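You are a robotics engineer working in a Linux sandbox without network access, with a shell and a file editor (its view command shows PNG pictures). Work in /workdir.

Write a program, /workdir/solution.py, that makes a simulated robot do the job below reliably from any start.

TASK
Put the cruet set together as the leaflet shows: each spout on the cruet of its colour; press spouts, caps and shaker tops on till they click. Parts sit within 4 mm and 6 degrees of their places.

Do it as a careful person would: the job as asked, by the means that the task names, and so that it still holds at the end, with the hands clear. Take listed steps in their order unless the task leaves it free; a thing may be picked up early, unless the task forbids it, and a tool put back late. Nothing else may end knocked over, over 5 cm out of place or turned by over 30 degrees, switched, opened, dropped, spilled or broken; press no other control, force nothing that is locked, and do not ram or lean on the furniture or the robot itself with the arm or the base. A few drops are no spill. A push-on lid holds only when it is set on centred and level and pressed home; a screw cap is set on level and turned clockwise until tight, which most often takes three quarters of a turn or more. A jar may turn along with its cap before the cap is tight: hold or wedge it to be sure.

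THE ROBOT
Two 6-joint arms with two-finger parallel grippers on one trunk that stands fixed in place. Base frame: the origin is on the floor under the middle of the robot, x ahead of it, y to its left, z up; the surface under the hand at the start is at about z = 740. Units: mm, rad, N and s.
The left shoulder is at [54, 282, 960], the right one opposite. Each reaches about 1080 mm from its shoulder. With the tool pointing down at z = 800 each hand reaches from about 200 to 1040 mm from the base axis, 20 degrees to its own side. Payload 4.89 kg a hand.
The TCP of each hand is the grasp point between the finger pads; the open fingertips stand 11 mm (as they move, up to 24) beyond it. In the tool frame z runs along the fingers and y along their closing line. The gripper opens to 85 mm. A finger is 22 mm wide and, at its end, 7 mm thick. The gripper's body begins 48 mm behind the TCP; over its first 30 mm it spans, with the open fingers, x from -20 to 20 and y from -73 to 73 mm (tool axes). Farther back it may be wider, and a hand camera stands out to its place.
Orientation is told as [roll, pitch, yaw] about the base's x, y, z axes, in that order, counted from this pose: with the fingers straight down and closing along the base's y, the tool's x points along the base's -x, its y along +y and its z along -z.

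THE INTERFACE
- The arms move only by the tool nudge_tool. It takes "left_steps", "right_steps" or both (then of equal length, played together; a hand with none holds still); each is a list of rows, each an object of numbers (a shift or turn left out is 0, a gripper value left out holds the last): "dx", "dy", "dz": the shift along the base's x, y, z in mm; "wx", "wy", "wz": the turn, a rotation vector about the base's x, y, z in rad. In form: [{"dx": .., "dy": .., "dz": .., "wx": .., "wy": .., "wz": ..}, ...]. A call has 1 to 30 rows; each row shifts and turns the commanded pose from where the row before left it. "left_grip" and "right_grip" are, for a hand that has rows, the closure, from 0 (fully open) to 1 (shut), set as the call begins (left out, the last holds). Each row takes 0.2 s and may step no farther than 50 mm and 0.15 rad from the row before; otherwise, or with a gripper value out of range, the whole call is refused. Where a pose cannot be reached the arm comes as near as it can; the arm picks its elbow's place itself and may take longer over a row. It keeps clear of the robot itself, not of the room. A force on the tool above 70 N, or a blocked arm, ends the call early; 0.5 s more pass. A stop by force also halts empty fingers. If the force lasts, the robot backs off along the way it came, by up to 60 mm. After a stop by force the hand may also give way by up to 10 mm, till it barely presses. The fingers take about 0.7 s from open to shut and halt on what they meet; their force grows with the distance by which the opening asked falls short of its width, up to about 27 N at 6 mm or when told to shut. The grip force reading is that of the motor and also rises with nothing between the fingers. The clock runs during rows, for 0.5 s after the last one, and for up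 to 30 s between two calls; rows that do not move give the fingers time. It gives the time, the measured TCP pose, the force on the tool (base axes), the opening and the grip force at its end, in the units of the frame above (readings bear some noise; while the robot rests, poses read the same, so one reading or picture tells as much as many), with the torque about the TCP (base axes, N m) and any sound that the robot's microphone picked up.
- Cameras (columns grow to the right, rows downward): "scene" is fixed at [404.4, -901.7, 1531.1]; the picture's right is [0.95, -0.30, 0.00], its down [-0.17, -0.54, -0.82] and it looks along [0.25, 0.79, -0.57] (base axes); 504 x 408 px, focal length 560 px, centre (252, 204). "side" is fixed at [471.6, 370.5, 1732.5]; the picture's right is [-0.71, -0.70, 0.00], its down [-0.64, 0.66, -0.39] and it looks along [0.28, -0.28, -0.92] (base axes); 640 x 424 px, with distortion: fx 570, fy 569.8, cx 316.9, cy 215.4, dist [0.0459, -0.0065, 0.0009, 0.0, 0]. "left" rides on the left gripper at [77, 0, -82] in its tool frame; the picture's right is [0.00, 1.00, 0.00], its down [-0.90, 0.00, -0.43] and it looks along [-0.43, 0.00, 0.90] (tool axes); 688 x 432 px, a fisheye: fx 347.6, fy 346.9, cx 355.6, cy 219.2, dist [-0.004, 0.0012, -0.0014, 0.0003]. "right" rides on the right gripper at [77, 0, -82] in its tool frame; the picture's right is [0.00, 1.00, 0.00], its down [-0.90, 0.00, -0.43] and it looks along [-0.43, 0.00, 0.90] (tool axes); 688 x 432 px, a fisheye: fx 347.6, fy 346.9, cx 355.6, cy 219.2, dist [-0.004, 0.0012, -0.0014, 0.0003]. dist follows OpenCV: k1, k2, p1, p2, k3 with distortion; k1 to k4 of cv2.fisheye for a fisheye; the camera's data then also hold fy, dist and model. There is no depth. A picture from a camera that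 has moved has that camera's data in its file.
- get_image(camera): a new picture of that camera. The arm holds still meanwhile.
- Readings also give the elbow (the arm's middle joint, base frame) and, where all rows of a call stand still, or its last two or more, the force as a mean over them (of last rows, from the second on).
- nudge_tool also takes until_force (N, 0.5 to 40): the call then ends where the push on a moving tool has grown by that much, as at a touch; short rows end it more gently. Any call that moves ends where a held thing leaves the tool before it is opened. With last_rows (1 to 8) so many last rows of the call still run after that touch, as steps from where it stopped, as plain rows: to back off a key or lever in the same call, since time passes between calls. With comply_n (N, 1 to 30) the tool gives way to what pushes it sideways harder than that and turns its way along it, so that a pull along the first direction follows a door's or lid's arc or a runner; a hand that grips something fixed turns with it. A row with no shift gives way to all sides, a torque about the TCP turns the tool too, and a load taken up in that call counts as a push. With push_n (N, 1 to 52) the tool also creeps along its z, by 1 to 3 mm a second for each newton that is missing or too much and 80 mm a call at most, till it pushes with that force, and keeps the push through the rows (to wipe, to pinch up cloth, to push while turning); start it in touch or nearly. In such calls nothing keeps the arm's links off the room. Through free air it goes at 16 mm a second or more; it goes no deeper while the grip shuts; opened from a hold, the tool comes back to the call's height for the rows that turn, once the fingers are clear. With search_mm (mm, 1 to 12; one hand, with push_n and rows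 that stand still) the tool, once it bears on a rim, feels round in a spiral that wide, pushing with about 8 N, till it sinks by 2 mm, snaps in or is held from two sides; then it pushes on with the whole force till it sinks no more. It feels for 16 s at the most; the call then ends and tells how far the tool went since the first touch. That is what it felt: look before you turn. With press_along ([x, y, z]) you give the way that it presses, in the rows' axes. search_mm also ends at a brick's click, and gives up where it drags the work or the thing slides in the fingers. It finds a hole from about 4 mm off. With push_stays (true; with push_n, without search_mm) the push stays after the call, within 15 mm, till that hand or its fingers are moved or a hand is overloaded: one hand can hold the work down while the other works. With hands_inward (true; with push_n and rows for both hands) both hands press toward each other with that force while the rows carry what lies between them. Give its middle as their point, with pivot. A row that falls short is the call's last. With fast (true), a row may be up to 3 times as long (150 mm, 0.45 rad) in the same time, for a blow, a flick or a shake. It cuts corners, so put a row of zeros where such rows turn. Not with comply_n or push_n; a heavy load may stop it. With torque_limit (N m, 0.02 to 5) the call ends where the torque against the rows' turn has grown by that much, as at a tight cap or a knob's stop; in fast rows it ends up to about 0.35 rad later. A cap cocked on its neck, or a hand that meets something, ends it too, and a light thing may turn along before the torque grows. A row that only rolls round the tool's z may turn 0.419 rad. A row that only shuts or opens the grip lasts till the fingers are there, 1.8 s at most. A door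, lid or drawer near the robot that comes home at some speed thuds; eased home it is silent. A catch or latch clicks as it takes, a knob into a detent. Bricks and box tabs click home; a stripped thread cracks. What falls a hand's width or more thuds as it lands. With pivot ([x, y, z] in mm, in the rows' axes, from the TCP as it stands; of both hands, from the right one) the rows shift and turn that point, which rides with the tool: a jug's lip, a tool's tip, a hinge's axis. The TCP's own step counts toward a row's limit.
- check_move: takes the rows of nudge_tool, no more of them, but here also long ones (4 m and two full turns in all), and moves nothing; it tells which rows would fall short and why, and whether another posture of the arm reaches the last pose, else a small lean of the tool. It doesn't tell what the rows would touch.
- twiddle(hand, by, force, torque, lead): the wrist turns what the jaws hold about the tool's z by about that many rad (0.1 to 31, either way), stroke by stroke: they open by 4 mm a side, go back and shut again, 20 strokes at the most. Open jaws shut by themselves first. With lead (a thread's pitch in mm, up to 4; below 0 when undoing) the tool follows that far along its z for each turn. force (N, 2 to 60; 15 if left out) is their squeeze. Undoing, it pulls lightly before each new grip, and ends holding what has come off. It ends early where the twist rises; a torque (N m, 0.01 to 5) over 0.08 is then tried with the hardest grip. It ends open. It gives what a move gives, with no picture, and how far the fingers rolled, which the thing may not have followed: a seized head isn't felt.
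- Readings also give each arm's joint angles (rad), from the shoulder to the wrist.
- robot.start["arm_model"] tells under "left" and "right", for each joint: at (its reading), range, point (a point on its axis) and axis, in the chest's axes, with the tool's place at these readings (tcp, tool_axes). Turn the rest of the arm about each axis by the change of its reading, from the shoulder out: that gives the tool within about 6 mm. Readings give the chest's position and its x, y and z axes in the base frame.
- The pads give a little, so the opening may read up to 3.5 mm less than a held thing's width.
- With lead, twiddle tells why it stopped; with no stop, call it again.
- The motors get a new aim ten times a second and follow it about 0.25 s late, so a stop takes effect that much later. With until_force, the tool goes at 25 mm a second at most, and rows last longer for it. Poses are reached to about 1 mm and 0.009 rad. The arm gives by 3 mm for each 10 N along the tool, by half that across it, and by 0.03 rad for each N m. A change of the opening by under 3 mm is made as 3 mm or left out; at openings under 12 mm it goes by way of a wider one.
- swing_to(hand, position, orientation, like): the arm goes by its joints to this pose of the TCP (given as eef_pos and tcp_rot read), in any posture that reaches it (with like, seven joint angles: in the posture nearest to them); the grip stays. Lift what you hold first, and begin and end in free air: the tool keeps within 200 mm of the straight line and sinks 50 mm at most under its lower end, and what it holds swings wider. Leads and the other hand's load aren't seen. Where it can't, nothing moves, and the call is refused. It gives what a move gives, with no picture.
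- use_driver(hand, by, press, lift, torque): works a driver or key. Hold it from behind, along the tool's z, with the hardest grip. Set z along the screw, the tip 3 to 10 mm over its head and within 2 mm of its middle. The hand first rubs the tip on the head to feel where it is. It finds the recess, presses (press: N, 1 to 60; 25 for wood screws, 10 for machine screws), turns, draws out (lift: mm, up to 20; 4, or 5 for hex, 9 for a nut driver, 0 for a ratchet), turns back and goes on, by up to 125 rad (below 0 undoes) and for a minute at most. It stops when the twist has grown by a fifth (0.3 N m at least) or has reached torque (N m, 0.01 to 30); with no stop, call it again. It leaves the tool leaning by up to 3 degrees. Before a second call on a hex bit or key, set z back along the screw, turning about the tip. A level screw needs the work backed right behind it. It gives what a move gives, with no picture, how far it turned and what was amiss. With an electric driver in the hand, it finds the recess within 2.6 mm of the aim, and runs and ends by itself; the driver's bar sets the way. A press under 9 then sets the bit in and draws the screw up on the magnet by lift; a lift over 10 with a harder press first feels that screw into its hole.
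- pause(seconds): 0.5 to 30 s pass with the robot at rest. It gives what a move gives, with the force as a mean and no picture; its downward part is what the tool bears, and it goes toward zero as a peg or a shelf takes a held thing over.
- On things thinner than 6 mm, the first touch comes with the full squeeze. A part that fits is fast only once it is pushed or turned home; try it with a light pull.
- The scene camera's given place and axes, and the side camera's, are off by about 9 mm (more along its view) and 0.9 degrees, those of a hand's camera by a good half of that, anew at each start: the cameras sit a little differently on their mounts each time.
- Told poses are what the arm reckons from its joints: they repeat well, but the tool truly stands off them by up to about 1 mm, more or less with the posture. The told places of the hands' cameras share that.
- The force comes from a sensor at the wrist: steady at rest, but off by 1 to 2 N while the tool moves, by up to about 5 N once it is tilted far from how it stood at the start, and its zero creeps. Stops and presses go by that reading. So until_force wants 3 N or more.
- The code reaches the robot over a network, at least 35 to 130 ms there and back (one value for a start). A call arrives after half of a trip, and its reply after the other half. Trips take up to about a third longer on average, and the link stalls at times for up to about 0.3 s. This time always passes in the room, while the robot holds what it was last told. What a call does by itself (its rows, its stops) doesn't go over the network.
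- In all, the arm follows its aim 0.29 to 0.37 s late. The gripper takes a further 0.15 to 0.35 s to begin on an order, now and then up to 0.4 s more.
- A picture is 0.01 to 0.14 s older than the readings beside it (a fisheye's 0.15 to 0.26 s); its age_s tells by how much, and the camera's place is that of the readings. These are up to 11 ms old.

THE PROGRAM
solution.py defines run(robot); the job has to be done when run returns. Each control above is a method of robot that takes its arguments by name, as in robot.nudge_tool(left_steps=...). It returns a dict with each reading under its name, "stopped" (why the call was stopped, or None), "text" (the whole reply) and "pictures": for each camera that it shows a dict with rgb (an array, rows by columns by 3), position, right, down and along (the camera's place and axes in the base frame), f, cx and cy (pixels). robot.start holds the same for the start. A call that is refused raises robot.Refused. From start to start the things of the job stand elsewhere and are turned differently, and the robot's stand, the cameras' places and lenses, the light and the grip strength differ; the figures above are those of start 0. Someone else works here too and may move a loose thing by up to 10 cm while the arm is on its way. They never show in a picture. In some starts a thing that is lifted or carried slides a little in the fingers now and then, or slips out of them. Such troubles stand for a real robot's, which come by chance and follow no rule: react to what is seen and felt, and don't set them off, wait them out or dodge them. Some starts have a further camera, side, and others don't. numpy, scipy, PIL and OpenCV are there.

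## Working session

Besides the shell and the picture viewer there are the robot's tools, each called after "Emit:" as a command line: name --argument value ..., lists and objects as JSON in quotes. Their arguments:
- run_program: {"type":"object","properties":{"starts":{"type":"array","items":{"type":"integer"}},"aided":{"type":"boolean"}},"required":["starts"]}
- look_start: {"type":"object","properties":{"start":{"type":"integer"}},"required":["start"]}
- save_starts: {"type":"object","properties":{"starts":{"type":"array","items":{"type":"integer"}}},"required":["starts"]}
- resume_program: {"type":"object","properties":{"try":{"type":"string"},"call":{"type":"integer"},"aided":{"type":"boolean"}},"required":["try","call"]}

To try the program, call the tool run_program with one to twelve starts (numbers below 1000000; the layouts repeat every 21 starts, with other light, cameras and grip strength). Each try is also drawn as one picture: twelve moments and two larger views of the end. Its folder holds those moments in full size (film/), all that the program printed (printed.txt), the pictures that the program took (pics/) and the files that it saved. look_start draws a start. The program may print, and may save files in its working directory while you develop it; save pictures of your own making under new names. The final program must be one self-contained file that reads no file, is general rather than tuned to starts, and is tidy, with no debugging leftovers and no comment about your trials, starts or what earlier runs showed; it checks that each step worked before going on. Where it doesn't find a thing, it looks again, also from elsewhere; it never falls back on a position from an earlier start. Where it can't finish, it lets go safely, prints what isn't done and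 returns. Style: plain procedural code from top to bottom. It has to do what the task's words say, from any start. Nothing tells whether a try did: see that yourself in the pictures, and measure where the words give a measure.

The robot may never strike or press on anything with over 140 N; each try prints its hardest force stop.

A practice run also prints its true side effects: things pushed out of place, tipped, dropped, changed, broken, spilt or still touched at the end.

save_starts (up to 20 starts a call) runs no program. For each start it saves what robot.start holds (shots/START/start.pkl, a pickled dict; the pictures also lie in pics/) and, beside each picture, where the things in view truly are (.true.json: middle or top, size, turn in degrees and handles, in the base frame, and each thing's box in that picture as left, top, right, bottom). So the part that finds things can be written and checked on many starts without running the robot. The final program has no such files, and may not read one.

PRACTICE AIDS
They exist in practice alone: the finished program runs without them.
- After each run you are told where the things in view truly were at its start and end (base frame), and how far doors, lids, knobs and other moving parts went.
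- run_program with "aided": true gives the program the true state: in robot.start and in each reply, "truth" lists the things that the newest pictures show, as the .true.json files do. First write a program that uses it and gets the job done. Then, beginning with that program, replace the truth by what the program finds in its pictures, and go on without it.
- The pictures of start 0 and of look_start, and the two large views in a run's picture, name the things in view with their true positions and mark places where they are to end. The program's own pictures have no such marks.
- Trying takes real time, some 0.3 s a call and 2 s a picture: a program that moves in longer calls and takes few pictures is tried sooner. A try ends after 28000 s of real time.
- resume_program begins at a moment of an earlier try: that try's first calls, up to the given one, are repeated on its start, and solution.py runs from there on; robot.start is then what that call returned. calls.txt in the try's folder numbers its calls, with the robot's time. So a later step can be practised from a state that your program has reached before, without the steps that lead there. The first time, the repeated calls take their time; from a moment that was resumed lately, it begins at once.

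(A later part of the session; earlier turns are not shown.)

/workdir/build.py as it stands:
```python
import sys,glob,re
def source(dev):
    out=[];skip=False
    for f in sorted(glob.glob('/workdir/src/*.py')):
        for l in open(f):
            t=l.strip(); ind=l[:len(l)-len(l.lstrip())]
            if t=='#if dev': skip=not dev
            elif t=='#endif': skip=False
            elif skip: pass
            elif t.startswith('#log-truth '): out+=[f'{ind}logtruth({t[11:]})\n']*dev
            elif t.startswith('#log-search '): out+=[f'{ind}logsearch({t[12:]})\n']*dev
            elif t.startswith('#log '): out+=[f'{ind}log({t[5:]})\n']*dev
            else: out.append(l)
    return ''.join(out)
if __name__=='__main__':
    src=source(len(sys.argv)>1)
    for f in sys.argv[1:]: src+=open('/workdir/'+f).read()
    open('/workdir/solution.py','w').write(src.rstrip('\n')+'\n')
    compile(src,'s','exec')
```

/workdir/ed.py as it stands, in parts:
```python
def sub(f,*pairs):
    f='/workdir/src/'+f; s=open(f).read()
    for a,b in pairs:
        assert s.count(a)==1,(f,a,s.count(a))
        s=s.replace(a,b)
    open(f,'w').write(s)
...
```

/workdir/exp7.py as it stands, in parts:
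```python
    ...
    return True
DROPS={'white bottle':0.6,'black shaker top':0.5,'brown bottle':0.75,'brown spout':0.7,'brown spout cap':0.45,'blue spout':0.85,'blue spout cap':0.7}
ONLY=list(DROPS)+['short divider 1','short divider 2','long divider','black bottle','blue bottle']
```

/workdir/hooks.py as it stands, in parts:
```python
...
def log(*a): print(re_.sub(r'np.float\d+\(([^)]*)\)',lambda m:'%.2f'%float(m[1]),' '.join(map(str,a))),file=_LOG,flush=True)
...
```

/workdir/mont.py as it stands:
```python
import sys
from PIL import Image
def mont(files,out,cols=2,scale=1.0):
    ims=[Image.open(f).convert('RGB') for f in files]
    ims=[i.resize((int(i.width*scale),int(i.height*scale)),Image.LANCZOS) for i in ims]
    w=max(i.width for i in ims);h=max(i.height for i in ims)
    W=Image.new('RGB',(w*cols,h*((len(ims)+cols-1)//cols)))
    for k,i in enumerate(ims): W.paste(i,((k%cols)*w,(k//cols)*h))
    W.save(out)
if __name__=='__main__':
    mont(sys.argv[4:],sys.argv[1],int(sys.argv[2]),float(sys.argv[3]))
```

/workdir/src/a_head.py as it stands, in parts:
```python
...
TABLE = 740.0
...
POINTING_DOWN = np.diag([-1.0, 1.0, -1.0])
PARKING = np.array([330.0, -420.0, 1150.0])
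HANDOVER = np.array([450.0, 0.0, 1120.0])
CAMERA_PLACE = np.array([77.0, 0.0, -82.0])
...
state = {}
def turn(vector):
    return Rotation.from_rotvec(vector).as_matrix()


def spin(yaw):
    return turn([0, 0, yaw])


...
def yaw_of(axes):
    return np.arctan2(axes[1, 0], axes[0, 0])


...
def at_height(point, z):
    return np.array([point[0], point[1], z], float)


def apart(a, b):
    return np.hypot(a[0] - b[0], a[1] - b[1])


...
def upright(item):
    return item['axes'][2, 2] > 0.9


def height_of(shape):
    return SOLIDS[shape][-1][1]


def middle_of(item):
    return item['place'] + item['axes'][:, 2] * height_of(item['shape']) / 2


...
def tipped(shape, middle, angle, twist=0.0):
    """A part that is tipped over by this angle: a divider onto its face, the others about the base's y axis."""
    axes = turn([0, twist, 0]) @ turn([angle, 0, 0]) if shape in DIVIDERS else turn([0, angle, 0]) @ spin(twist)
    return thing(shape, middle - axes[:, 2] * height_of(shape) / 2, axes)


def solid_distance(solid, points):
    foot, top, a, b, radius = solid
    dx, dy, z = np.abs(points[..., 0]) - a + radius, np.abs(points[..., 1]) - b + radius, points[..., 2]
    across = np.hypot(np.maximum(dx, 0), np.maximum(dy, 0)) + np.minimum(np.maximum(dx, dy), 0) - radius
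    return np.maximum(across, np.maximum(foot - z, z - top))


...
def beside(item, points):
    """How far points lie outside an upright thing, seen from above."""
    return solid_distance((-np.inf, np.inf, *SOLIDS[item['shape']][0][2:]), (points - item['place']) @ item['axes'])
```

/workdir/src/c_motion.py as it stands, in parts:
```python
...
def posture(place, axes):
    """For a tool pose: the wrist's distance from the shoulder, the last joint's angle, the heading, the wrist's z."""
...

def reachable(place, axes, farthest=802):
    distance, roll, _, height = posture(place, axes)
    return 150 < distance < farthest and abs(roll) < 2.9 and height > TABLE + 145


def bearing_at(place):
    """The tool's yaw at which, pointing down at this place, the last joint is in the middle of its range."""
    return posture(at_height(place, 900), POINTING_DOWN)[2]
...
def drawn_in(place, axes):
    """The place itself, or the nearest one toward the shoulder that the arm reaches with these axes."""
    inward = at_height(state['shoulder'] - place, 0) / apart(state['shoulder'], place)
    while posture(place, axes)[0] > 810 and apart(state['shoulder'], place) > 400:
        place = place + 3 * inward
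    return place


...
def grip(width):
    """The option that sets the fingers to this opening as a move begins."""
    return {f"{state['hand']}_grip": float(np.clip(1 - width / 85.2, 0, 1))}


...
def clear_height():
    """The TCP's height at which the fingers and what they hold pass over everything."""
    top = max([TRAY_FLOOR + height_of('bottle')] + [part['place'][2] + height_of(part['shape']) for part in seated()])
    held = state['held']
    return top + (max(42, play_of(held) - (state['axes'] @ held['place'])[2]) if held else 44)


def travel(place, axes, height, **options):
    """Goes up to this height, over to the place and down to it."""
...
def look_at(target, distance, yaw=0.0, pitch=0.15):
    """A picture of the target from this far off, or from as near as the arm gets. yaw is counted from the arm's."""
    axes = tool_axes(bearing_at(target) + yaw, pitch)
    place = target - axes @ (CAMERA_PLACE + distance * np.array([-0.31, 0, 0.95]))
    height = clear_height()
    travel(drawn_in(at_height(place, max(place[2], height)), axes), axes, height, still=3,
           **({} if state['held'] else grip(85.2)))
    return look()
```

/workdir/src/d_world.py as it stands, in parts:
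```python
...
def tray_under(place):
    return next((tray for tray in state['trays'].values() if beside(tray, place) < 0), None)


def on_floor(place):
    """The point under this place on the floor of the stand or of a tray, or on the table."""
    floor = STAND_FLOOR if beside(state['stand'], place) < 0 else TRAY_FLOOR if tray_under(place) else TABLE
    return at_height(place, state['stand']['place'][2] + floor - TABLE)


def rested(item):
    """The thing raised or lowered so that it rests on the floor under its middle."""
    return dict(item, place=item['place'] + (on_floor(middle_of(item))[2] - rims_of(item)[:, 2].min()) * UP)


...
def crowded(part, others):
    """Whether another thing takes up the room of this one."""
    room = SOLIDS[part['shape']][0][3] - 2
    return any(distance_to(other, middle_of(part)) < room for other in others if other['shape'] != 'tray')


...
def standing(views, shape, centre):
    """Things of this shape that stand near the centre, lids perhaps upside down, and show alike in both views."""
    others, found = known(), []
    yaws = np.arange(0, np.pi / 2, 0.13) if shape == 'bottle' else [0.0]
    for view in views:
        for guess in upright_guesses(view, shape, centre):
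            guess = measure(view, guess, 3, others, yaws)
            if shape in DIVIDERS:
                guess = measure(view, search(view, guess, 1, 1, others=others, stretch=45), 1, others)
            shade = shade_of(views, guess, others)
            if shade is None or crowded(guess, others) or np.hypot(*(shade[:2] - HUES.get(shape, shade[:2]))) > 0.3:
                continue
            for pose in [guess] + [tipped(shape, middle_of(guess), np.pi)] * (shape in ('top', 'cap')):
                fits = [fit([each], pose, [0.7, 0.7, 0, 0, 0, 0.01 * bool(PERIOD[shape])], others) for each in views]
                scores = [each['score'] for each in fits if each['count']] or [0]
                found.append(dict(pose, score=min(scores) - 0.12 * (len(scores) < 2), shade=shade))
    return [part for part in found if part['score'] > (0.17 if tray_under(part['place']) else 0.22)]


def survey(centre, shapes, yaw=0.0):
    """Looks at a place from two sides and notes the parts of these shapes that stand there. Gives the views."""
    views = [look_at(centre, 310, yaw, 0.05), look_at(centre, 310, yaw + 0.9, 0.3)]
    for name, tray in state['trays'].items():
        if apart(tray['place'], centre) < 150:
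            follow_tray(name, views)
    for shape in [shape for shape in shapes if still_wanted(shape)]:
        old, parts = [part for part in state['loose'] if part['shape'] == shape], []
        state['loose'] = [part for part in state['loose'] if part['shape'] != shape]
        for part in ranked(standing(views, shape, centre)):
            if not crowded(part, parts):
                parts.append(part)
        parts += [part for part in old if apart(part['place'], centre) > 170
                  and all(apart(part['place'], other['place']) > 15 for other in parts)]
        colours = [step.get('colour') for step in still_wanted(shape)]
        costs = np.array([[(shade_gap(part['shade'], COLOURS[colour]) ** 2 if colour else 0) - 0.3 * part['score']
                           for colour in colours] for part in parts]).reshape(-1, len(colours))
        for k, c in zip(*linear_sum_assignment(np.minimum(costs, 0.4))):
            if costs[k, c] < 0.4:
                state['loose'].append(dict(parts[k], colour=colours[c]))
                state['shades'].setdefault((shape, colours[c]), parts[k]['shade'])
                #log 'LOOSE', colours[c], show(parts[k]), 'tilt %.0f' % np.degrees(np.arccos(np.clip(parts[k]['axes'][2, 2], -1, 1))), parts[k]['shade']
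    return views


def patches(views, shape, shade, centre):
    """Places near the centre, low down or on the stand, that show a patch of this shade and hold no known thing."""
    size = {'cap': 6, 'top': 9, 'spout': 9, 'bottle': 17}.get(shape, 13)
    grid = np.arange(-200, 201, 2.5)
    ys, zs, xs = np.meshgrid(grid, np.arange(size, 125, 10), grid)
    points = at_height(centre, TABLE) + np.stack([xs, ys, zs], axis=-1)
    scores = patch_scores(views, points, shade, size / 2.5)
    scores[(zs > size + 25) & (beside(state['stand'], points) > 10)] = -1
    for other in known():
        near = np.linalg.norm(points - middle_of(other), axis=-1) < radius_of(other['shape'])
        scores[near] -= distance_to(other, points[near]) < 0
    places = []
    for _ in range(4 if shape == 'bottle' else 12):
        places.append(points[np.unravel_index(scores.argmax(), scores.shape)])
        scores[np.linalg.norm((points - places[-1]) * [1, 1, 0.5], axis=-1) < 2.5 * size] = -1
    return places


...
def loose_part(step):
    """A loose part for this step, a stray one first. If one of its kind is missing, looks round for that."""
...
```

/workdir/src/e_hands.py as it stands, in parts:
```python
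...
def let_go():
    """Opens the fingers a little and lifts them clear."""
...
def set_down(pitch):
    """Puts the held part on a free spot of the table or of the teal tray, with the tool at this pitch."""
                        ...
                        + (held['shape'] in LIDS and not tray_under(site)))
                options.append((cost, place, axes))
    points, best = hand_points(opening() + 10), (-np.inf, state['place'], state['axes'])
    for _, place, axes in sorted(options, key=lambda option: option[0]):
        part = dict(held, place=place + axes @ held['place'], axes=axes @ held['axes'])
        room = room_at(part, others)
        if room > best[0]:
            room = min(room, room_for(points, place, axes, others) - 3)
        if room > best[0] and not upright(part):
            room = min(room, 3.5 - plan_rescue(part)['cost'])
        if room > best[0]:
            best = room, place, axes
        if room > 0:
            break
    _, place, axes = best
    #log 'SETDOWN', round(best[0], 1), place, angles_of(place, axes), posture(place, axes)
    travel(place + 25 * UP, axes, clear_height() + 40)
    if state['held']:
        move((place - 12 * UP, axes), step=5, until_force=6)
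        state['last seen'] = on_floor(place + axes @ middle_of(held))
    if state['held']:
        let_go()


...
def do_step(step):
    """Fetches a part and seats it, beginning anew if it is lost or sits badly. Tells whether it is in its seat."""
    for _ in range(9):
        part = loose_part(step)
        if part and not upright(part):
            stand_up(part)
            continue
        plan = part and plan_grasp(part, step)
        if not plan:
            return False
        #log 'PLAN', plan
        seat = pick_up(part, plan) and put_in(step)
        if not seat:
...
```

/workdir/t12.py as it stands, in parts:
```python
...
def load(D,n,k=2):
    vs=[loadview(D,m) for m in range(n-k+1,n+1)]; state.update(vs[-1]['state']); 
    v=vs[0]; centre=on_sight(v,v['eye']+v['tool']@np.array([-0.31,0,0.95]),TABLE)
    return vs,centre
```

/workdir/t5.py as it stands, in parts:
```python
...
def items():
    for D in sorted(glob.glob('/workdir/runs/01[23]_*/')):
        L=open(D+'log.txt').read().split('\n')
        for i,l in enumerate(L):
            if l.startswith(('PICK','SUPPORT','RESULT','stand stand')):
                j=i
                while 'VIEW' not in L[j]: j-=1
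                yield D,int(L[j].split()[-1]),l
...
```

```bash
cd /workdir && python3 - <<'E'
import pickle,numpy as np,glob,re
P=np.array([250,-520])
for D in sorted(glob.glob('runs/013_*')+glob.glob('runs/018_*')):
    xs=[];ws=[];pk=[]
    for f in sorted(glob.glob(D+'/v*.pkl')):
        v=pickle.load(open(f,'rb')); w=v['tcp']-242*v['tool'][:,2]
        xs.append(v['tcp']);ws.append(w);pk.append(np.hypot(*(w[:2]-P)))
    xs=np.array(xs);ws=np.array(ws)
    ps=np.array([[float(a) for a in m.split(',')] for l in open(D+'/log.txt') if ' R ' not in l for m in re.findall(r' p=\[([^\]]*)\]',l)])
    print(D,'tcp',xs[xs[:,0].argmin()].round(),'wrist',ws[ws[:,0].argmin()].round(),'park',round(min(pk)),'all',ps[ps[:,0].argmin()].round())
E
```

```text
runs/013_start34 tcp [ 306.  597. 1091.] wrist [ 322.  629. 1330.] park 676 all [ 306.  597. 1091.]
runs/013_start35 tcp [299. 195. 957.] wrist [ 307.  191. 1063.] park 713 all [299. 195. 957.]
runs/013_start36 tcp [ 442. -205.  822.] wrist [ 440. -169. 1061.] park 371 all [ 330. -420. 1149.]
runs/013_start37 tcp [443.  41. 953.] wrist [ 453.   34. 1197.] park 439 all [ 330. -420. 1150.]
runs/013_start38 tcp [509. -82. 821.] wrist [ 477.  -65. 1060.] park 454 all [ 330. -419. 1150.]
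runs/013_start39 tcp [ 484. -140.  821.] wrist [ 484. -139. 1063.] park 447 all [ 330. -420. 1150.]
runs/013_start40 tcp [457. -92. 821.] wrist [ 457.  -91. 1063.] park 455 all [ 330. -420. 1149.]
runs/013_start44 tcp [ 406. -224.  820.] wrist [ 404. -224. 1062.] park 334 all [ 330. -420. 1149.]
runs/013_start47 tcp [466.  26. 821.] wrist [ 465.   27. 1063.] park 548 all [ 329. -419. 1149.]
runs/013_start48 tcp [ 608.   31. 1090.] wrist [ 633. -147. 1196.] park 535 all [ 329. -420. 1149.]
runs/013_start49 tcp [471. -80. 819.] wrist [ 469.  -80. 1061.] park 492 all [ 331. -420. 1149.]
runs/013_start52 tcp [ 395. -130.  820.] wrist [ 396. -131. 1062.] park 393 all [ 330. -420. 1150.]
runs/018_start37 tcp [ 447. -106.  820.] wrist [ 446. -105. 1062.] park 456 all [ 330. -420. 1149.]
runs/018_start42 tcp [ 555. -181.  877.] wrist [ 555. -181. 1119.] park 449 all [ 330. -420. 1149.]
runs/018_start43 tcp [329. 366. 822.] wrist [ 314. 1060. 1184.] park 719 all [329. 366. 822.]
runs/018_start45 tcp [ 299.  597. 1091.] wrist [ 307.  277. 1063.] park 702 all [ 299.  597. 1091.]
runs/018_start46 tcp [334. 876. 805.] wrist [ 331.  517. 1118.] park 669 all [ 330. -420. 1149.]
runs/018_start47 tcp [466.  28. 821.] wrist [ 465.   30. 1063.] park 546 all [ 329. -419. 1149.]
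runs/018_start48 tcp [ 487. -104.  821.] wrist [ 486. -104. 1063.] park 434 all [ 329. -420. 1150.]
runs/018_start50 tcp [ 456. -119.  820.] wrist [ 456. -119. 1062.] park 443 all [ 330. -420. 1150.]
```

```bash
cd /workdir && python3 mont.py v/a.png 4 0.8 shots/0/pics/000_scene.png shots/1/pics/000_scene.png shots/0/pics/000_right.png shots/1/pics/000_right.png runs/020_start56/film/05_151s.png runs/020_start57/film/05_151s.png shots/4/pics/000_right.png shots/6/pics/000_right.png 2>&1 | tail -3
```

```text
    fp = builtins.open(filename, "rb")
FileNotFoundError: [Errno 2] No such file or directory: 'runs/020_start57/film/05_151s.png'
```

```bash
cd /workdir && python3 mont.py v/a.png 3 0.9 shots/0/pics/000_scene.png shots/1/pics/000_scene.png runs/020_start56/film/05_151s.png runs/020_start57/film/05_*.png shots/0/pics/000_right.png shots/1/pics/000_right.png 2>&1 | tail -3
```

```text
(no output)
```

View /workdir/v/a.png

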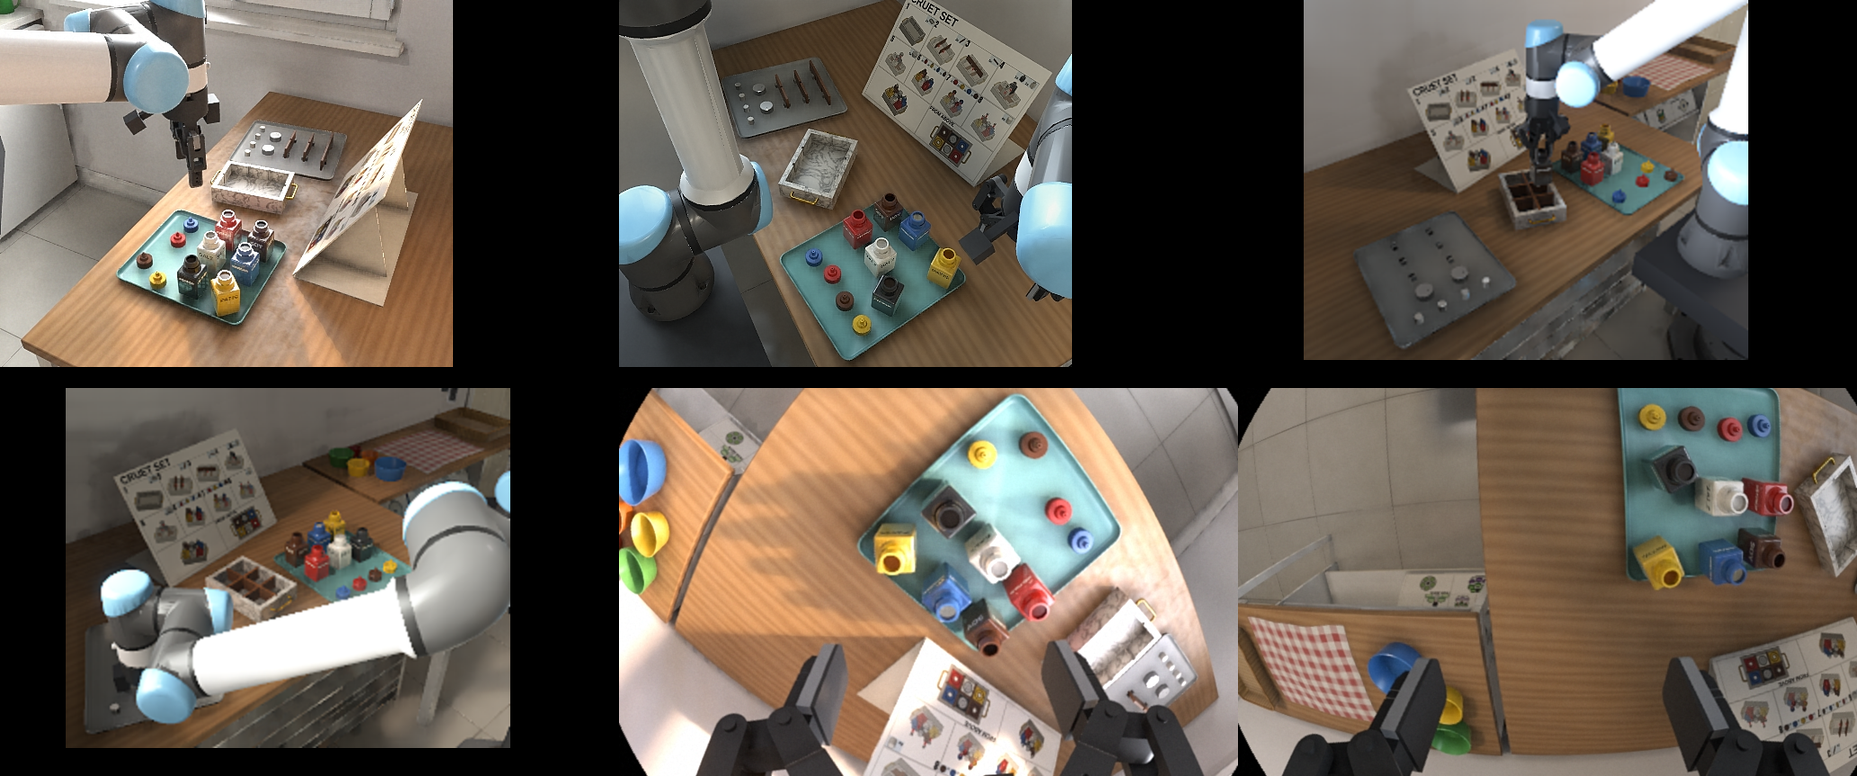

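```bash
cd /workdir; python3 - <<'E'
import glob,re,collections,numpy as np
for pat in ('013','018','021','022'):
    S=collections.defaultdict(list)
    for f in glob.glob(f'runs/{pat}_*/log.txt'):
        for l in open(f):
            m=re.match(r'PICK (\w+) .*score (-?[\d.]+)',l)
            if m: S[m[1]].append(float(m[2]))
    print(pat)
    for k,v in S.items(): print('  ',k,len(v),sorted(v)[:12],'median',np.median(v))
S=collections.defaultdict(list)
for f in glob.glob(f'runs/01[38]_*/log.txt'):
    for l in open(f):
        m=re.match(r'LOOSE \w+ (\w+) .*score (-?[\d.]+)',l)
        if m: S[m[1]].append(float(m[2]))
for k,v in S.items(): print('LOOSE',k,len(v),sorted(v)[:12],'median',np.median(v))
E
grep -n "=====\|PICK\|LOOSE\|DROP\|SETDOWN\|RESCUE\|FALLEN\|TOUCH [a-z]\|FAILED" runs/022_start35/log.txt | cut -c1-170 | sed -n '/black shaker top/,/brown bottle/p' | head -60
```

```text
013
   short 27 [0.14, 0.2, 0.22, 0.22, 0.22, 0.24, 0.37, 0.38, 0.38, 0.39, 0.4, 0.4] median 0.41
   long 13 [0.2, 0.21, 0.3, 0.37, 0.42, 0.42, 0.46, 0.49, 0.53, 0.53, 0.55, 0.56] median 0.46
   bottle 67 [0.26, 0.28, 0.29, 0.29, 0.3, 0.3, 0.3, 0.3, 0.31, 0.31, 0.32, 0.32] median 0.38
   top 22 [0.3, 0.31, 0.34, 0.34, 0.35, 0.35, 0.36, 0.36, 0.36, 0.36, 0.37, 0.38] median 0.375
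   spout 42 [0.0, 0.29, 0.3, 0.31, 0.31, 0.31, 0.33, 0.33, 0.33, 0.33, 0.34, 0.34] median 0.365
   cap 35 [0.18, 0.23, 0.25, 0.26, 0.27, 0.27, 0.27, 0.28, 0.28, 0.29, 0.3, 0.3] median 0.32
018
   short 16 [0.23, 0.27, 0.3, 0.31, 0.4, 0.4, 0.42, 0.43, 0.46, 0.46, 0.46, 0.47] median 0.445
   long 8 [0.28, 0.29, 0.34, 0.41, 0.48, 0.49, 0.53, 0.56] median 0.44499999999999995
   bottle 48 [0.26, 0.27, 0.34, 0.34, 0.34, 0.35, 0.36, 0.37, 0.38, 0.38, 0.38, 0.38] median 0.405
   top 16 [0.25, 0.27, 0.34, 0.36, 0.37, 0.38, 0.38, 0.4, 0.4, 0.41, 0.42, 0.42] median 0.4
   spout 28 [0.32, 0.34, 0.34, 0.34, 0.35, 0.37, 0.37, 0.37, 0.38, 0.38, 0.38, 0.39] median 0.395
   cap 30 [0.0, 0.01, 0.18, 0.19, 0.22, 0.26, 0.3, 0.31, 0.31, 0.31, 0.31, 0.32] median 0.35
021
   short 9 [0.24, 0.33, 0.35, 0.4, 0.4, 0.4, 0.44, 0.45, 0.46] median 0.4
   long 10 [-0.01, 0.12, 0.12, 0.29, 0.33, 0.34, 0.41, 0.42, 0.42, 0.43] median 0.335
022
   short 5 [0.28, 0.31, 0.43, 0.45, 0.45] median 0.43
   long 2 [0.29, 0.36] median 0.32499999999999996
   bottle 12 [0.27, 0.31, 0.31, 0.32, 0.35, 0.36, 0.37, 0.37, 0.38, 0.4, 0.43, 0.44] median 0.365
   top 8 [0.0, 0.31, 0.34, 0.35, 0.35, 0.41, 0.41, 0.45] median 0.35
   spout 6 [0.29, 0.35, 0.36, 0.39, 0.4, 0.42] median 0.375
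   cap 7 [0.09, 0.1, 0.18, 0.34, 0.37, 0.38, 0.39] median 0.34
LOOSE bottle 129 [0.18, 0.18, 0.19, 0.22, 0.22, 0.23, 0.24, 0.25, 0.25, 0.25, 0.27, 0.27] median 0.35
LOOSE spout 171 [0.17, 0.17, 0.17, 0.19, 0.19, 0.2, 0.21, 0.21, 0.21, 0.21, 0.22, 0.22] median 0.32
LOOSE long 22 [0.32, 0.33, 0.36, 0.38, 0.38, 0.39, 0.4, 0.41, 0.42, 0.42, 0.42, 0.42] median 0.42
LOOSE short 42 [0.22, 0.23, 0.25, 0.25, 0.28, 0.3, 0.31, 0.31, 0.32, 0.33, 0.36, 0.36] median 0.39
LOOSE top 44 [0.18, 0.18, 0.19, 0.21, 0.24, 0.28, 0.28, 0.28, 0.29, 0.29, 0.3, 0.3] median 0.36
LOOSE cap 90 [0.28, 0.3, 0.3, 0.31, 0.31, 0.31, 0.31, 0.31, 0.32, 0.32, 0.32, 0.33] median 0.38
297:===== black shaker top
301:PICK top [389.15 843.4  744.07] yaw 0.0 score 0.41 n 142 [ 0.67 -0.81  0.  ]
309:DROP 0.5 [431.2 690.7 882.2]
314:LOOSE None top [445.86 672.59 740.07] yaw 0.0 score 0.43 n 106 tilt 0 [-0.08  0.03  0.08]
315:LOOSE None top [397.47 924.16 744.07] yaw 0.0 score 0.28 n 143 tilt 0 [-0.06  0.01  0.09]
316:LOOSE None cap [336.25 814.2  744.07] yaw 0.0 score 0.32 n 65 tilt 0 [-0.05 -0.01  0.67]
317:LOOSE None cap [341.17 863.97 744.07] yaw 0.0 score 0.22 n 65 tilt 0 [-0.04 -0.01  0.65]
318:LOOSE None cap [348.82 964.74 744.07] yaw 0.0 score 0.41 n 65 tilt 0 [-0.04 -0.01  0.77]
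319:LOOSE None cap [343.17 914.03 744.07] yaw 0.0 score 0.38 n 65 tilt 0 [-0.06 -0.    0.76]
324:PICK top [446.22 673.34 740.07] yaw 0.0 score 0.45 n 65 [0.36 0.75 0.  ]
335:TOUCH black shaker top 13.0 [-0.03 -0.   12.95]
347:TOUCH black shaker top 12.9 [ 0.78  0.36 12.92]
359:TOUCH black shaker top 13.1 [ 0.27 -0.14 13.08]
371:TOUCH black shaker top 12.9 [ 0.24  0.09 12.91]
383:TOUCH black shaker top 12.8 [ 0.1  -0.23 12.85]
397:TOUCH black shaker top 12.9 [ 0.12  0.36 12.93]
405:SETDOWN 1.2 [453.05 222.36 768.68] [0.   0.15 0.  ] (359.80, 0.14, -0.14, 1022.76)
415:LOOSE None top [449.74 221.2  744.07] yaw 0.0 score 0.43 n 143 tilt 0 [-0.06  0.01  0.01]
416:LOOSE None top [397.47 924.16 744.07] yaw 0.0 score 0.28 n 143 tilt 0 [-0.06  0.01  0.09]
417:LOOSE None cap [336.25 814.2  744.07] yaw 0.0 score 0.32 n 65 tilt 0 [-0.05 -0.01  0.67]
418:LOOSE None cap [341.17 863.97 744.07] yaw 0.0 score 0.22 n 65 tilt 0 [-0.04 -0.01  0.65]
419:LOOSE None cap [348.82 964.74 744.07] yaw 0.0 score 0.41 n 65 tilt 0 [-0.04 -0.01  0.77]
420:LOOSE None cap [343.17 914.03 744.07] yaw 0.0 score 0.38 n 65 tilt 0 [-0.06 -0.    0.76]
425:PICK top [450.11 222.06 744.07] yaw 0.0 score 0.31 n 142 [0.36 0.86 0.  ]
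436:TOUCH black shaker top 12.5 [-0.34 -0.44 12.5 ]
450:TOUCH black shaker top 12.8 [-0.34 -0.46 12.75]
462:TOUCH black shaker top 12.9 [-0.09 -0.41 12.92]
474:TOUCH black shaker top 12.8 [-0.11  0.51 12.81]
486:TOUCH black shaker top 12.9 [-0.26 -0.1  12.9 ]
500:TOUCH black shaker top 12.9 [-0.78  0.46 12.9 ]
506:SETDOWN 3.0 [450.52 222.24 766.42] [0. 0. 0.] (320.45, 0.16, -0.16, 1008.42)
516:LOOSE None top [449.92 221.7  744.07] yaw 0.0 score 0.43 n 108 tilt 0 [-0.05  0.01 -0.01]
517:LOOSE None top [397.47 924.16 744.07] yaw 0.0 score 0.28 n 143 tilt 0 [-0.06  0.01  0.09]
518:LOOSE None cap [336.25 814.2  744.07] yaw 0.0 score 0.32 n 65 tilt 0 [-0.05 -0.01  0.67]
519:LOOSE None cap [341.17 863.97 744.07] yaw 0.0 score 0.22 n 65 tilt 0 [-0.04 -0.01  0.65]
520:LOOSE None cap [348.82 964.74 744.07] yaw 0.0 score 0.41 n 65 tilt 0 [-0.04 -0.01  0.77]
521:LOOSE None cap [343.17 914.03 744.07] yaw 0.0 score 0.38 n 65 tilt 0 [-0.06 -0.    0.76]
526:PICK top [451.04 222.17 744.07] yaw 0.0 score 0.34 n 142 [1.12 0.47 0.  ]
537:TOUCH black shaker top 12.6 [ 0.22 -0.12 12.57]
549:TOUCH black shaker top 12.8 [-0.1   0.13 12.76]
561:TOUCH black shaker top 12.9 [ 0.12  0.23 12.89]
573:TOUCH black shaker top 13.2 [-0.65 -0.24 13.19]
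585:TOUCH black shaker top 12.9 [-0.24  0.28 12.94]
597:TOUCH black shaker top 13.1 [ 0.18  0.13 13.15]
603:SETDOWN 3.9 [450.64 222.36 767.37] [0. 0. 0.] (320.65, 0.16, -0.16, 1009.37)
613:LOOSE None top [448.64 226.   744.07] yaw 0.0 score 0.42 n 142 tilt 0 [-0.06  0.01  0.01]
614:LOOSE None top [397.47 924.16 744.07] yaw 0.0 score 0.28 n 143 tilt 0 [-0.06  0.01  0.09]
615:LOOSE None cap [336.25 814.2  744.07] yaw 0.0 score 0.32 n 65 tilt 0 [-0.05 -0.01  0.67]
616:LOOSE None cap [341.17 863.97 744.07] yaw 0.0 score 0.22 n 65 tilt 0 [-0.04 -0.01  0.65]
617:LOOSE None cap [348.82 964.74 744.07] yaw 0.0 score 0.41 n 65 tilt 0 [-0.04 -0.01  0.77]
618:LOOSE None cap [343.17 914.03 744.07] yaw 0.0 score 0.38 n 65 tilt 0 [-0.06 -0.    0.76]
623:PICK top [449.98 226.59 744.07] yaw 0.0 score 0.35 n 142 [1.34 0.59 0.  ]
634:TOUCH black shaker top 12.6 [ 0.39 -0.04 12.57]
646:TOUCH black shaker top 13.0 [-0.01 -0.57 12.95]
658:TOUCH black shaker top 13.0 [-0.59  0.31 12.96]
670:TOUCH black shaker top 13.0 [-0.24  0.09 13.  ]
682:TOUCH black shaker top 13.0 [-0.39 -0.07 12.96]
694:TOUCH black shaker top 13.2 [ 0.16 -0.33 13.18]
702:SETDOWN 4.3 [450.4  222.36 767.74] [0. 0. 0.] (320.49, 0.16, -0.16, 1009.74)
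712:LOOSE None top [448.62 226.76 758.57] yaw 180.0 score 0.45 n None tilt 180 [-0.05  0.01  0.06]
```

```bash
cd /workdir && cp -r src src_0022 && python3 - <<'E'
from ed import *
sub('a_head.py',
("PARKING = np.array([330.0, -420.0, 1150.0])\n","PARKING = np.array([320.0, -560.0, 1200.0])\nCHEST_CLEARANCE = 260.0\n"))
sub('c_motion.py',
("""def reachable(place, axes, farthest=802):
    distance, roll, _, height = posture(place, axes)
    return 150 < distance < farthest and abs(roll) < 2.9 and height > TABLE + 145
""","""def reachable(place, axes, farthest=802):
    \"\"\"Whether the working arm gets to this pose and keeps clear of the table, the chest and the parked arm.\"\"\"
    distance, roll, _, height = posture(place, axes)
    wrist = place - 242 * axes[:, 2]
    return (150 < distance < farthest and abs(roll) < 2.9 and height > TABLE + 145
            and min(place[0], wrist[0]) > CHEST_CLEARANCE - 30 and apart(wrist, PARKING) > 270)
"""),
("""    height = clear_height()
    travel(drawn_in(at_height(place, max(place[2], height)), axes), axes, height, still=3,
           **({} if state['held'] else grip(85.2)))
""","""    height = clear_height()
    place = np.array([max(place[0], CHEST_CLEARANCE + max(0, 242 * axes[0, 2])), place[1], max(place[2], height)])
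    travel(drawn_in(place, axes), axes, height, still=3, **({} if state['held'] else grip(85.2)))
"""))
sub('d_world.py',
("""    return [part for part in found if part['score'] > (0.17 if tray_under(part['place']) else 0.22)]
""","""    needed = 0.31 if shape == 'cap' else 0.22
    return [part for part in found if part['score'] > (0.17 if tray_under(part['place']) else needed)]
"""),
("""            if not crowded(part, parts):
                parts.append(part)
""","""            if not crowded(part, parts):
                same = [other for other in old if apart(other['place'], part['place']) < 15]
                parts.append(dict(part, shade=(same + [part])[0]['shade']))
"""),
("""    scores[(zs > size + 25) & (beside(state['stand'], points) > 10)] = -1
""","""    scores[(zs > size + 25) & (beside(state['stand'], points) > 10)] = -1
    scores[(points - state['table']['place']) @ state['table']['axes'][:, 0] < -215] = -1
"""))
sub('e_hands.py',
("""        if room > best[0] and not upright(part):
""","""        if room > best[0] and abs(part['axes'][2, 2]) < 0.5:
"""),
("""        state['last seen'] = on_floor(place + axes @ middle_of(held))
    if state['held']:
        let_go()
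""","""    if state['held']:
        let_go()
        axes, middle = axes @ held['axes'], place + axes @ middle_of(held)
        part = dict(held, axes=spin(yaw_of(axes)) if axes[2, 2] > 0.85 else axes)
        state['loose'].append(rested(dict(part, place=middle - part['axes'][:, 2] * height_of(part['shape']) / 2)))
"""),
("""    for _ in range(9):
        part = loose_part(step)
""","""    for tries in range(9):
        part = loose_part(step)
"""),
("""            if state['held']:
                set_down(plan['pitch'])
            continue
""","""            if state['held'] and tries and step['shape'] in ('top', 'cap'):
                state['held'] = upside_down(state['held'])
            if state['held']:
                set_down(plan['pitch'])
            continue
"""))
sub('a_head.py',
("""def solid_distance(solid, points):""","""def upside_down(item):
    return dict(item, place=2 * middle_of(item) - item['place'], axes=item['axes'] @ turn([0, np.pi, 0]))


def solid_distance(solid, points):"""))
sub('d_world.py',
("[tipped(shape, middle_of(guess), np.pi)] * (shape in ('top', 'cap'))","[upside_down(guess)] * (shape in ('top', 'cap'))"))
E
grep -n "'pivot'\|pivot=" src/*.py; grep -n "'last seen'" src/*.py
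```

```text
src/b_vision.py:184:    pivot = item.get('pivot', middle_of(item))
src/e_hands.py:129:                 pivot=view['tcp'] + 14 * view['tool'][:, 2])] if held else []
src/e_hands.py:162:            guess = dict(expected, place=expected['pivot'] + rotation @ (expected['place'] - expected['pivot']),
src/c_motion.py:52:            state['held'], state['last seen'] = None, at_height(reading('eef_pos'), TABLE)
src/d_world.py:297:    places = [state.pop('last seen')] * 2 if 'last seen' in state else []
src/e_hands.py:89:    state['last seen'] = part['place']
src/e_hands.py:560:        state['last seen'] = on_floor(seat['place'])
src/e_hands.py:571:            del state['last seen']
```

```bash
cd /workdir && python3 - <<'E'
s=open('exp7.py').read()
i=s.index("DROPS={'white bottle'")
s=s[:i]+"""DROPS={'black shaker top':0.5,'white shaker top':0.3,'red spout':0.7,'red spout cap':0.45,'blue spout':0.55,'blue spout cap':0.7}
ONLY=list(DROPS)+['short divider 1','short divider 2','long divider','black bottle','white bottle','blue bottle','red bottle']
"""
open('exp7.py','w').write(s)
E
python3 build.py hooks.py exp7.py && awk 'length>120' src/*.py | grep -v '#log'
```

```text
(no output)
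```

Emit:
run_program --starts '[35,44]' --aided true

```text
start 35: the program ran to its end; ended at 1268 s after 618 calls; force stops 0; side effects: none; picture: runs/023_start35/film.png
truly, at the start (base frame, mm): marble cruet stand middle [486.0, 563.0, 763.0], turned -24.0 degrees; short divider middle [450.0, 878.0, 761.0], turned -95.0 degrees; short divider middle [504.0, 874.0, 761.0], turned -95.0 degrees; long divider middle [559.0, 869.0, 761.0], turned -95.0 degrees; brown soy cruet middle [528.0, 369.0, 788.0], turned -90.0 degrees; blue vinegar cruet middle [527.0, 289.0, 788.0], turned -90.0 degrees; yellow patis cruet middle [536.0, 221.0, 788.0], turned 110.0 degrees; red ketchup cruet middle [448.0, 369.0, 788.0], turned -90.0 degrees; square salt shaker middle [447.0, 289.0, 788.0], turned -90.0 degrees; square pepper shaker middle [447.0, 209.0, 788.0], turned -90.0 degrees; brown cruet spout middle [309.0, 189.0, 760.0], turned -109.0 degrees; white spout cap middle [348.0, 963.0, 752.0], turned -95.0 degrees; blue cruet spout middle [343.0, 377.0, 760.0], turned -90.0 degrees; white spout cap middle [344.0, 913.0, 752.0], turned -95.0 degrees; yellow cruet spout middle [378.0, 205.0, 760.0], turned 128.0 degrees; white spout cap middle [340.0, 863.0, 752.0], turned -95.0 degrees
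truly, at the end (base frame, mm): marble cruet stand middle [486.0, 563.0, 763.0], turned -24.0 degrees; short divider middle [511.0, 551.0, 769.0], turned -114.0 degrees; short divider middle [461.0, 574.0, 769.0], turned -115.0 degrees; long divider middle [486.0, 563.0, 769.0], turned 156.0 degrees; brown soy cruet middle [528.0, 368.0, 788.0], turned -90.0 degrees; blue vinegar cruet middle [423.0, 561.0, 796.0], turned -24.0 degrees; yellow patis cruet middle [539.0, 221.0, 788.0], turned 110.0 degrees; red ketchup cruet middle [447.0, 612.0, 796.0], turned -24.0 degrees; square salt shaker middle [498.0, 588.0, 796.0], turned -25.0 degrees; square pepper shaker middle [475.0, 538.0, 796.0], turned -23.0 degrees; brown cruet spout middle [310.0, 189.0, 760.0], turned -109.0 degrees; white spout cap middle [348.0, 963.0, 752.0], turned -95.0 degrees; blue cruet spout middle [423.0, 561.0, 844.0], turned -117.0 degrees; white spout cap middle [423.0, 561.0, 858.0], turned 20.0 degrees; yellow cruet spout middle [379.0, 204.0, 760.0], turned 128.0 degrees; white spout cap middle [340.0, 863.0, 752.0], turned -95.0 degrees
Not done: brown bottle, yellow bottle, brown spout, yellow spout, brown spout cap, yellow spout cap.

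start 44: the program ran to its end; ended at 972 s after 509 calls; force stops 0; side effects: none; picture: runs/023_start44/film.png
truly, at the start (base frame, mm): marble cruet stand middle [713.0, 14.0, 763.0], turned 169.0 degrees; short divider middle [989.0, 215.0, 761.0], turned -134.0 degrees; short divider middle [1029.0, 176.0, 761.0], turned -134.0 degrees; long divider middle [1069.0, 138.0, 761.0], turned -134.0 degrees; brown soy cruet middle [676.0, -230.0, 788.0], turned -132.0 degrees; blue vinegar cruet middle [622.0, -289.0, 788.0], turned -132.0 degrees; yellow patis cruet middle [583.0, -341.0, 788.0], turned 51.0 degrees; red ketchup cruet middle [617.0, -176.0, 788.0], turned -132.0 degrees; square salt shaker middle [563.0, -235.0, 788.0], turned -132.0 degrees; square pepper shaker middle [509.0, -294.0, 788.0], turned -132.0 degrees; brown cruet spout middle [466.0, -185.0, 760.0], turned -132.0 degrees; white spout cap middle [963.0, 343.0, 752.0], turned -134.0 degrees; blue cruet spout middle [544.0, -100.0, 760.0], turned -132.0 degrees; white spout cap middle [929.0, 307.0, 752.0], turned -134.0 degrees; yellow cruet spout middle [406.0, -224.0, 760.0], turned -14.0 degrees; white spout cap middle [894.0, 271.0, 752.0], turned -134.0 degrees
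truly, at the end (base frame, mm): marble cruet stand middle [713.0, 14.0, 763.0], turned 169.0 degrees; short divider middle [741.0, 8.0, 769.0], turned -101.0 degrees; short divider middle [686.0, 19.0, 769.0], turned -101.0 degrees; long divider middle [713.0, 14.0, 769.0], turned -11.0 degrees; brown soy cruet middle [676.0, -233.0, 788.0], turned -130.0 degrees; blue vinegar cruet middle [654.0, -4.0, 796.0], turned -101.0 degrees; yellow patis cruet middle [587.0, -349.0, 788.0], turned 53.0 degrees; red ketchup cruet middle [663.0, 52.0, 796.0], turned -100.0 degrees; square salt shaker middle [719.0, 41.0, 796.0], turned -101.0 degrees; square pepper shaker middle [709.0, -14.0, 796.0], turned -101.0 degrees; brown cruet spout middle [464.0, -199.0, 760.0], turned -131.0 degrees; white spout cap middle [964.0, 340.0, 752.0], turned -134.0 degrees; blue cruet spout middle [654.0, -4.0, 844.0], turned 116.0 degrees; white spout cap middle [929.0, 304.0, 752.0], turned -134.0 degrees; yellow cruet spout middle [406.0, -238.0, 760.0], turned -12.0 degrees; white spout cap middle [663.0, 52.0, 858.0], turned -176.0 degrees
Not done: brown bottle, yellow bottle, brown spout, yellow spout, brown spout cap, yellow spout cap.
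```

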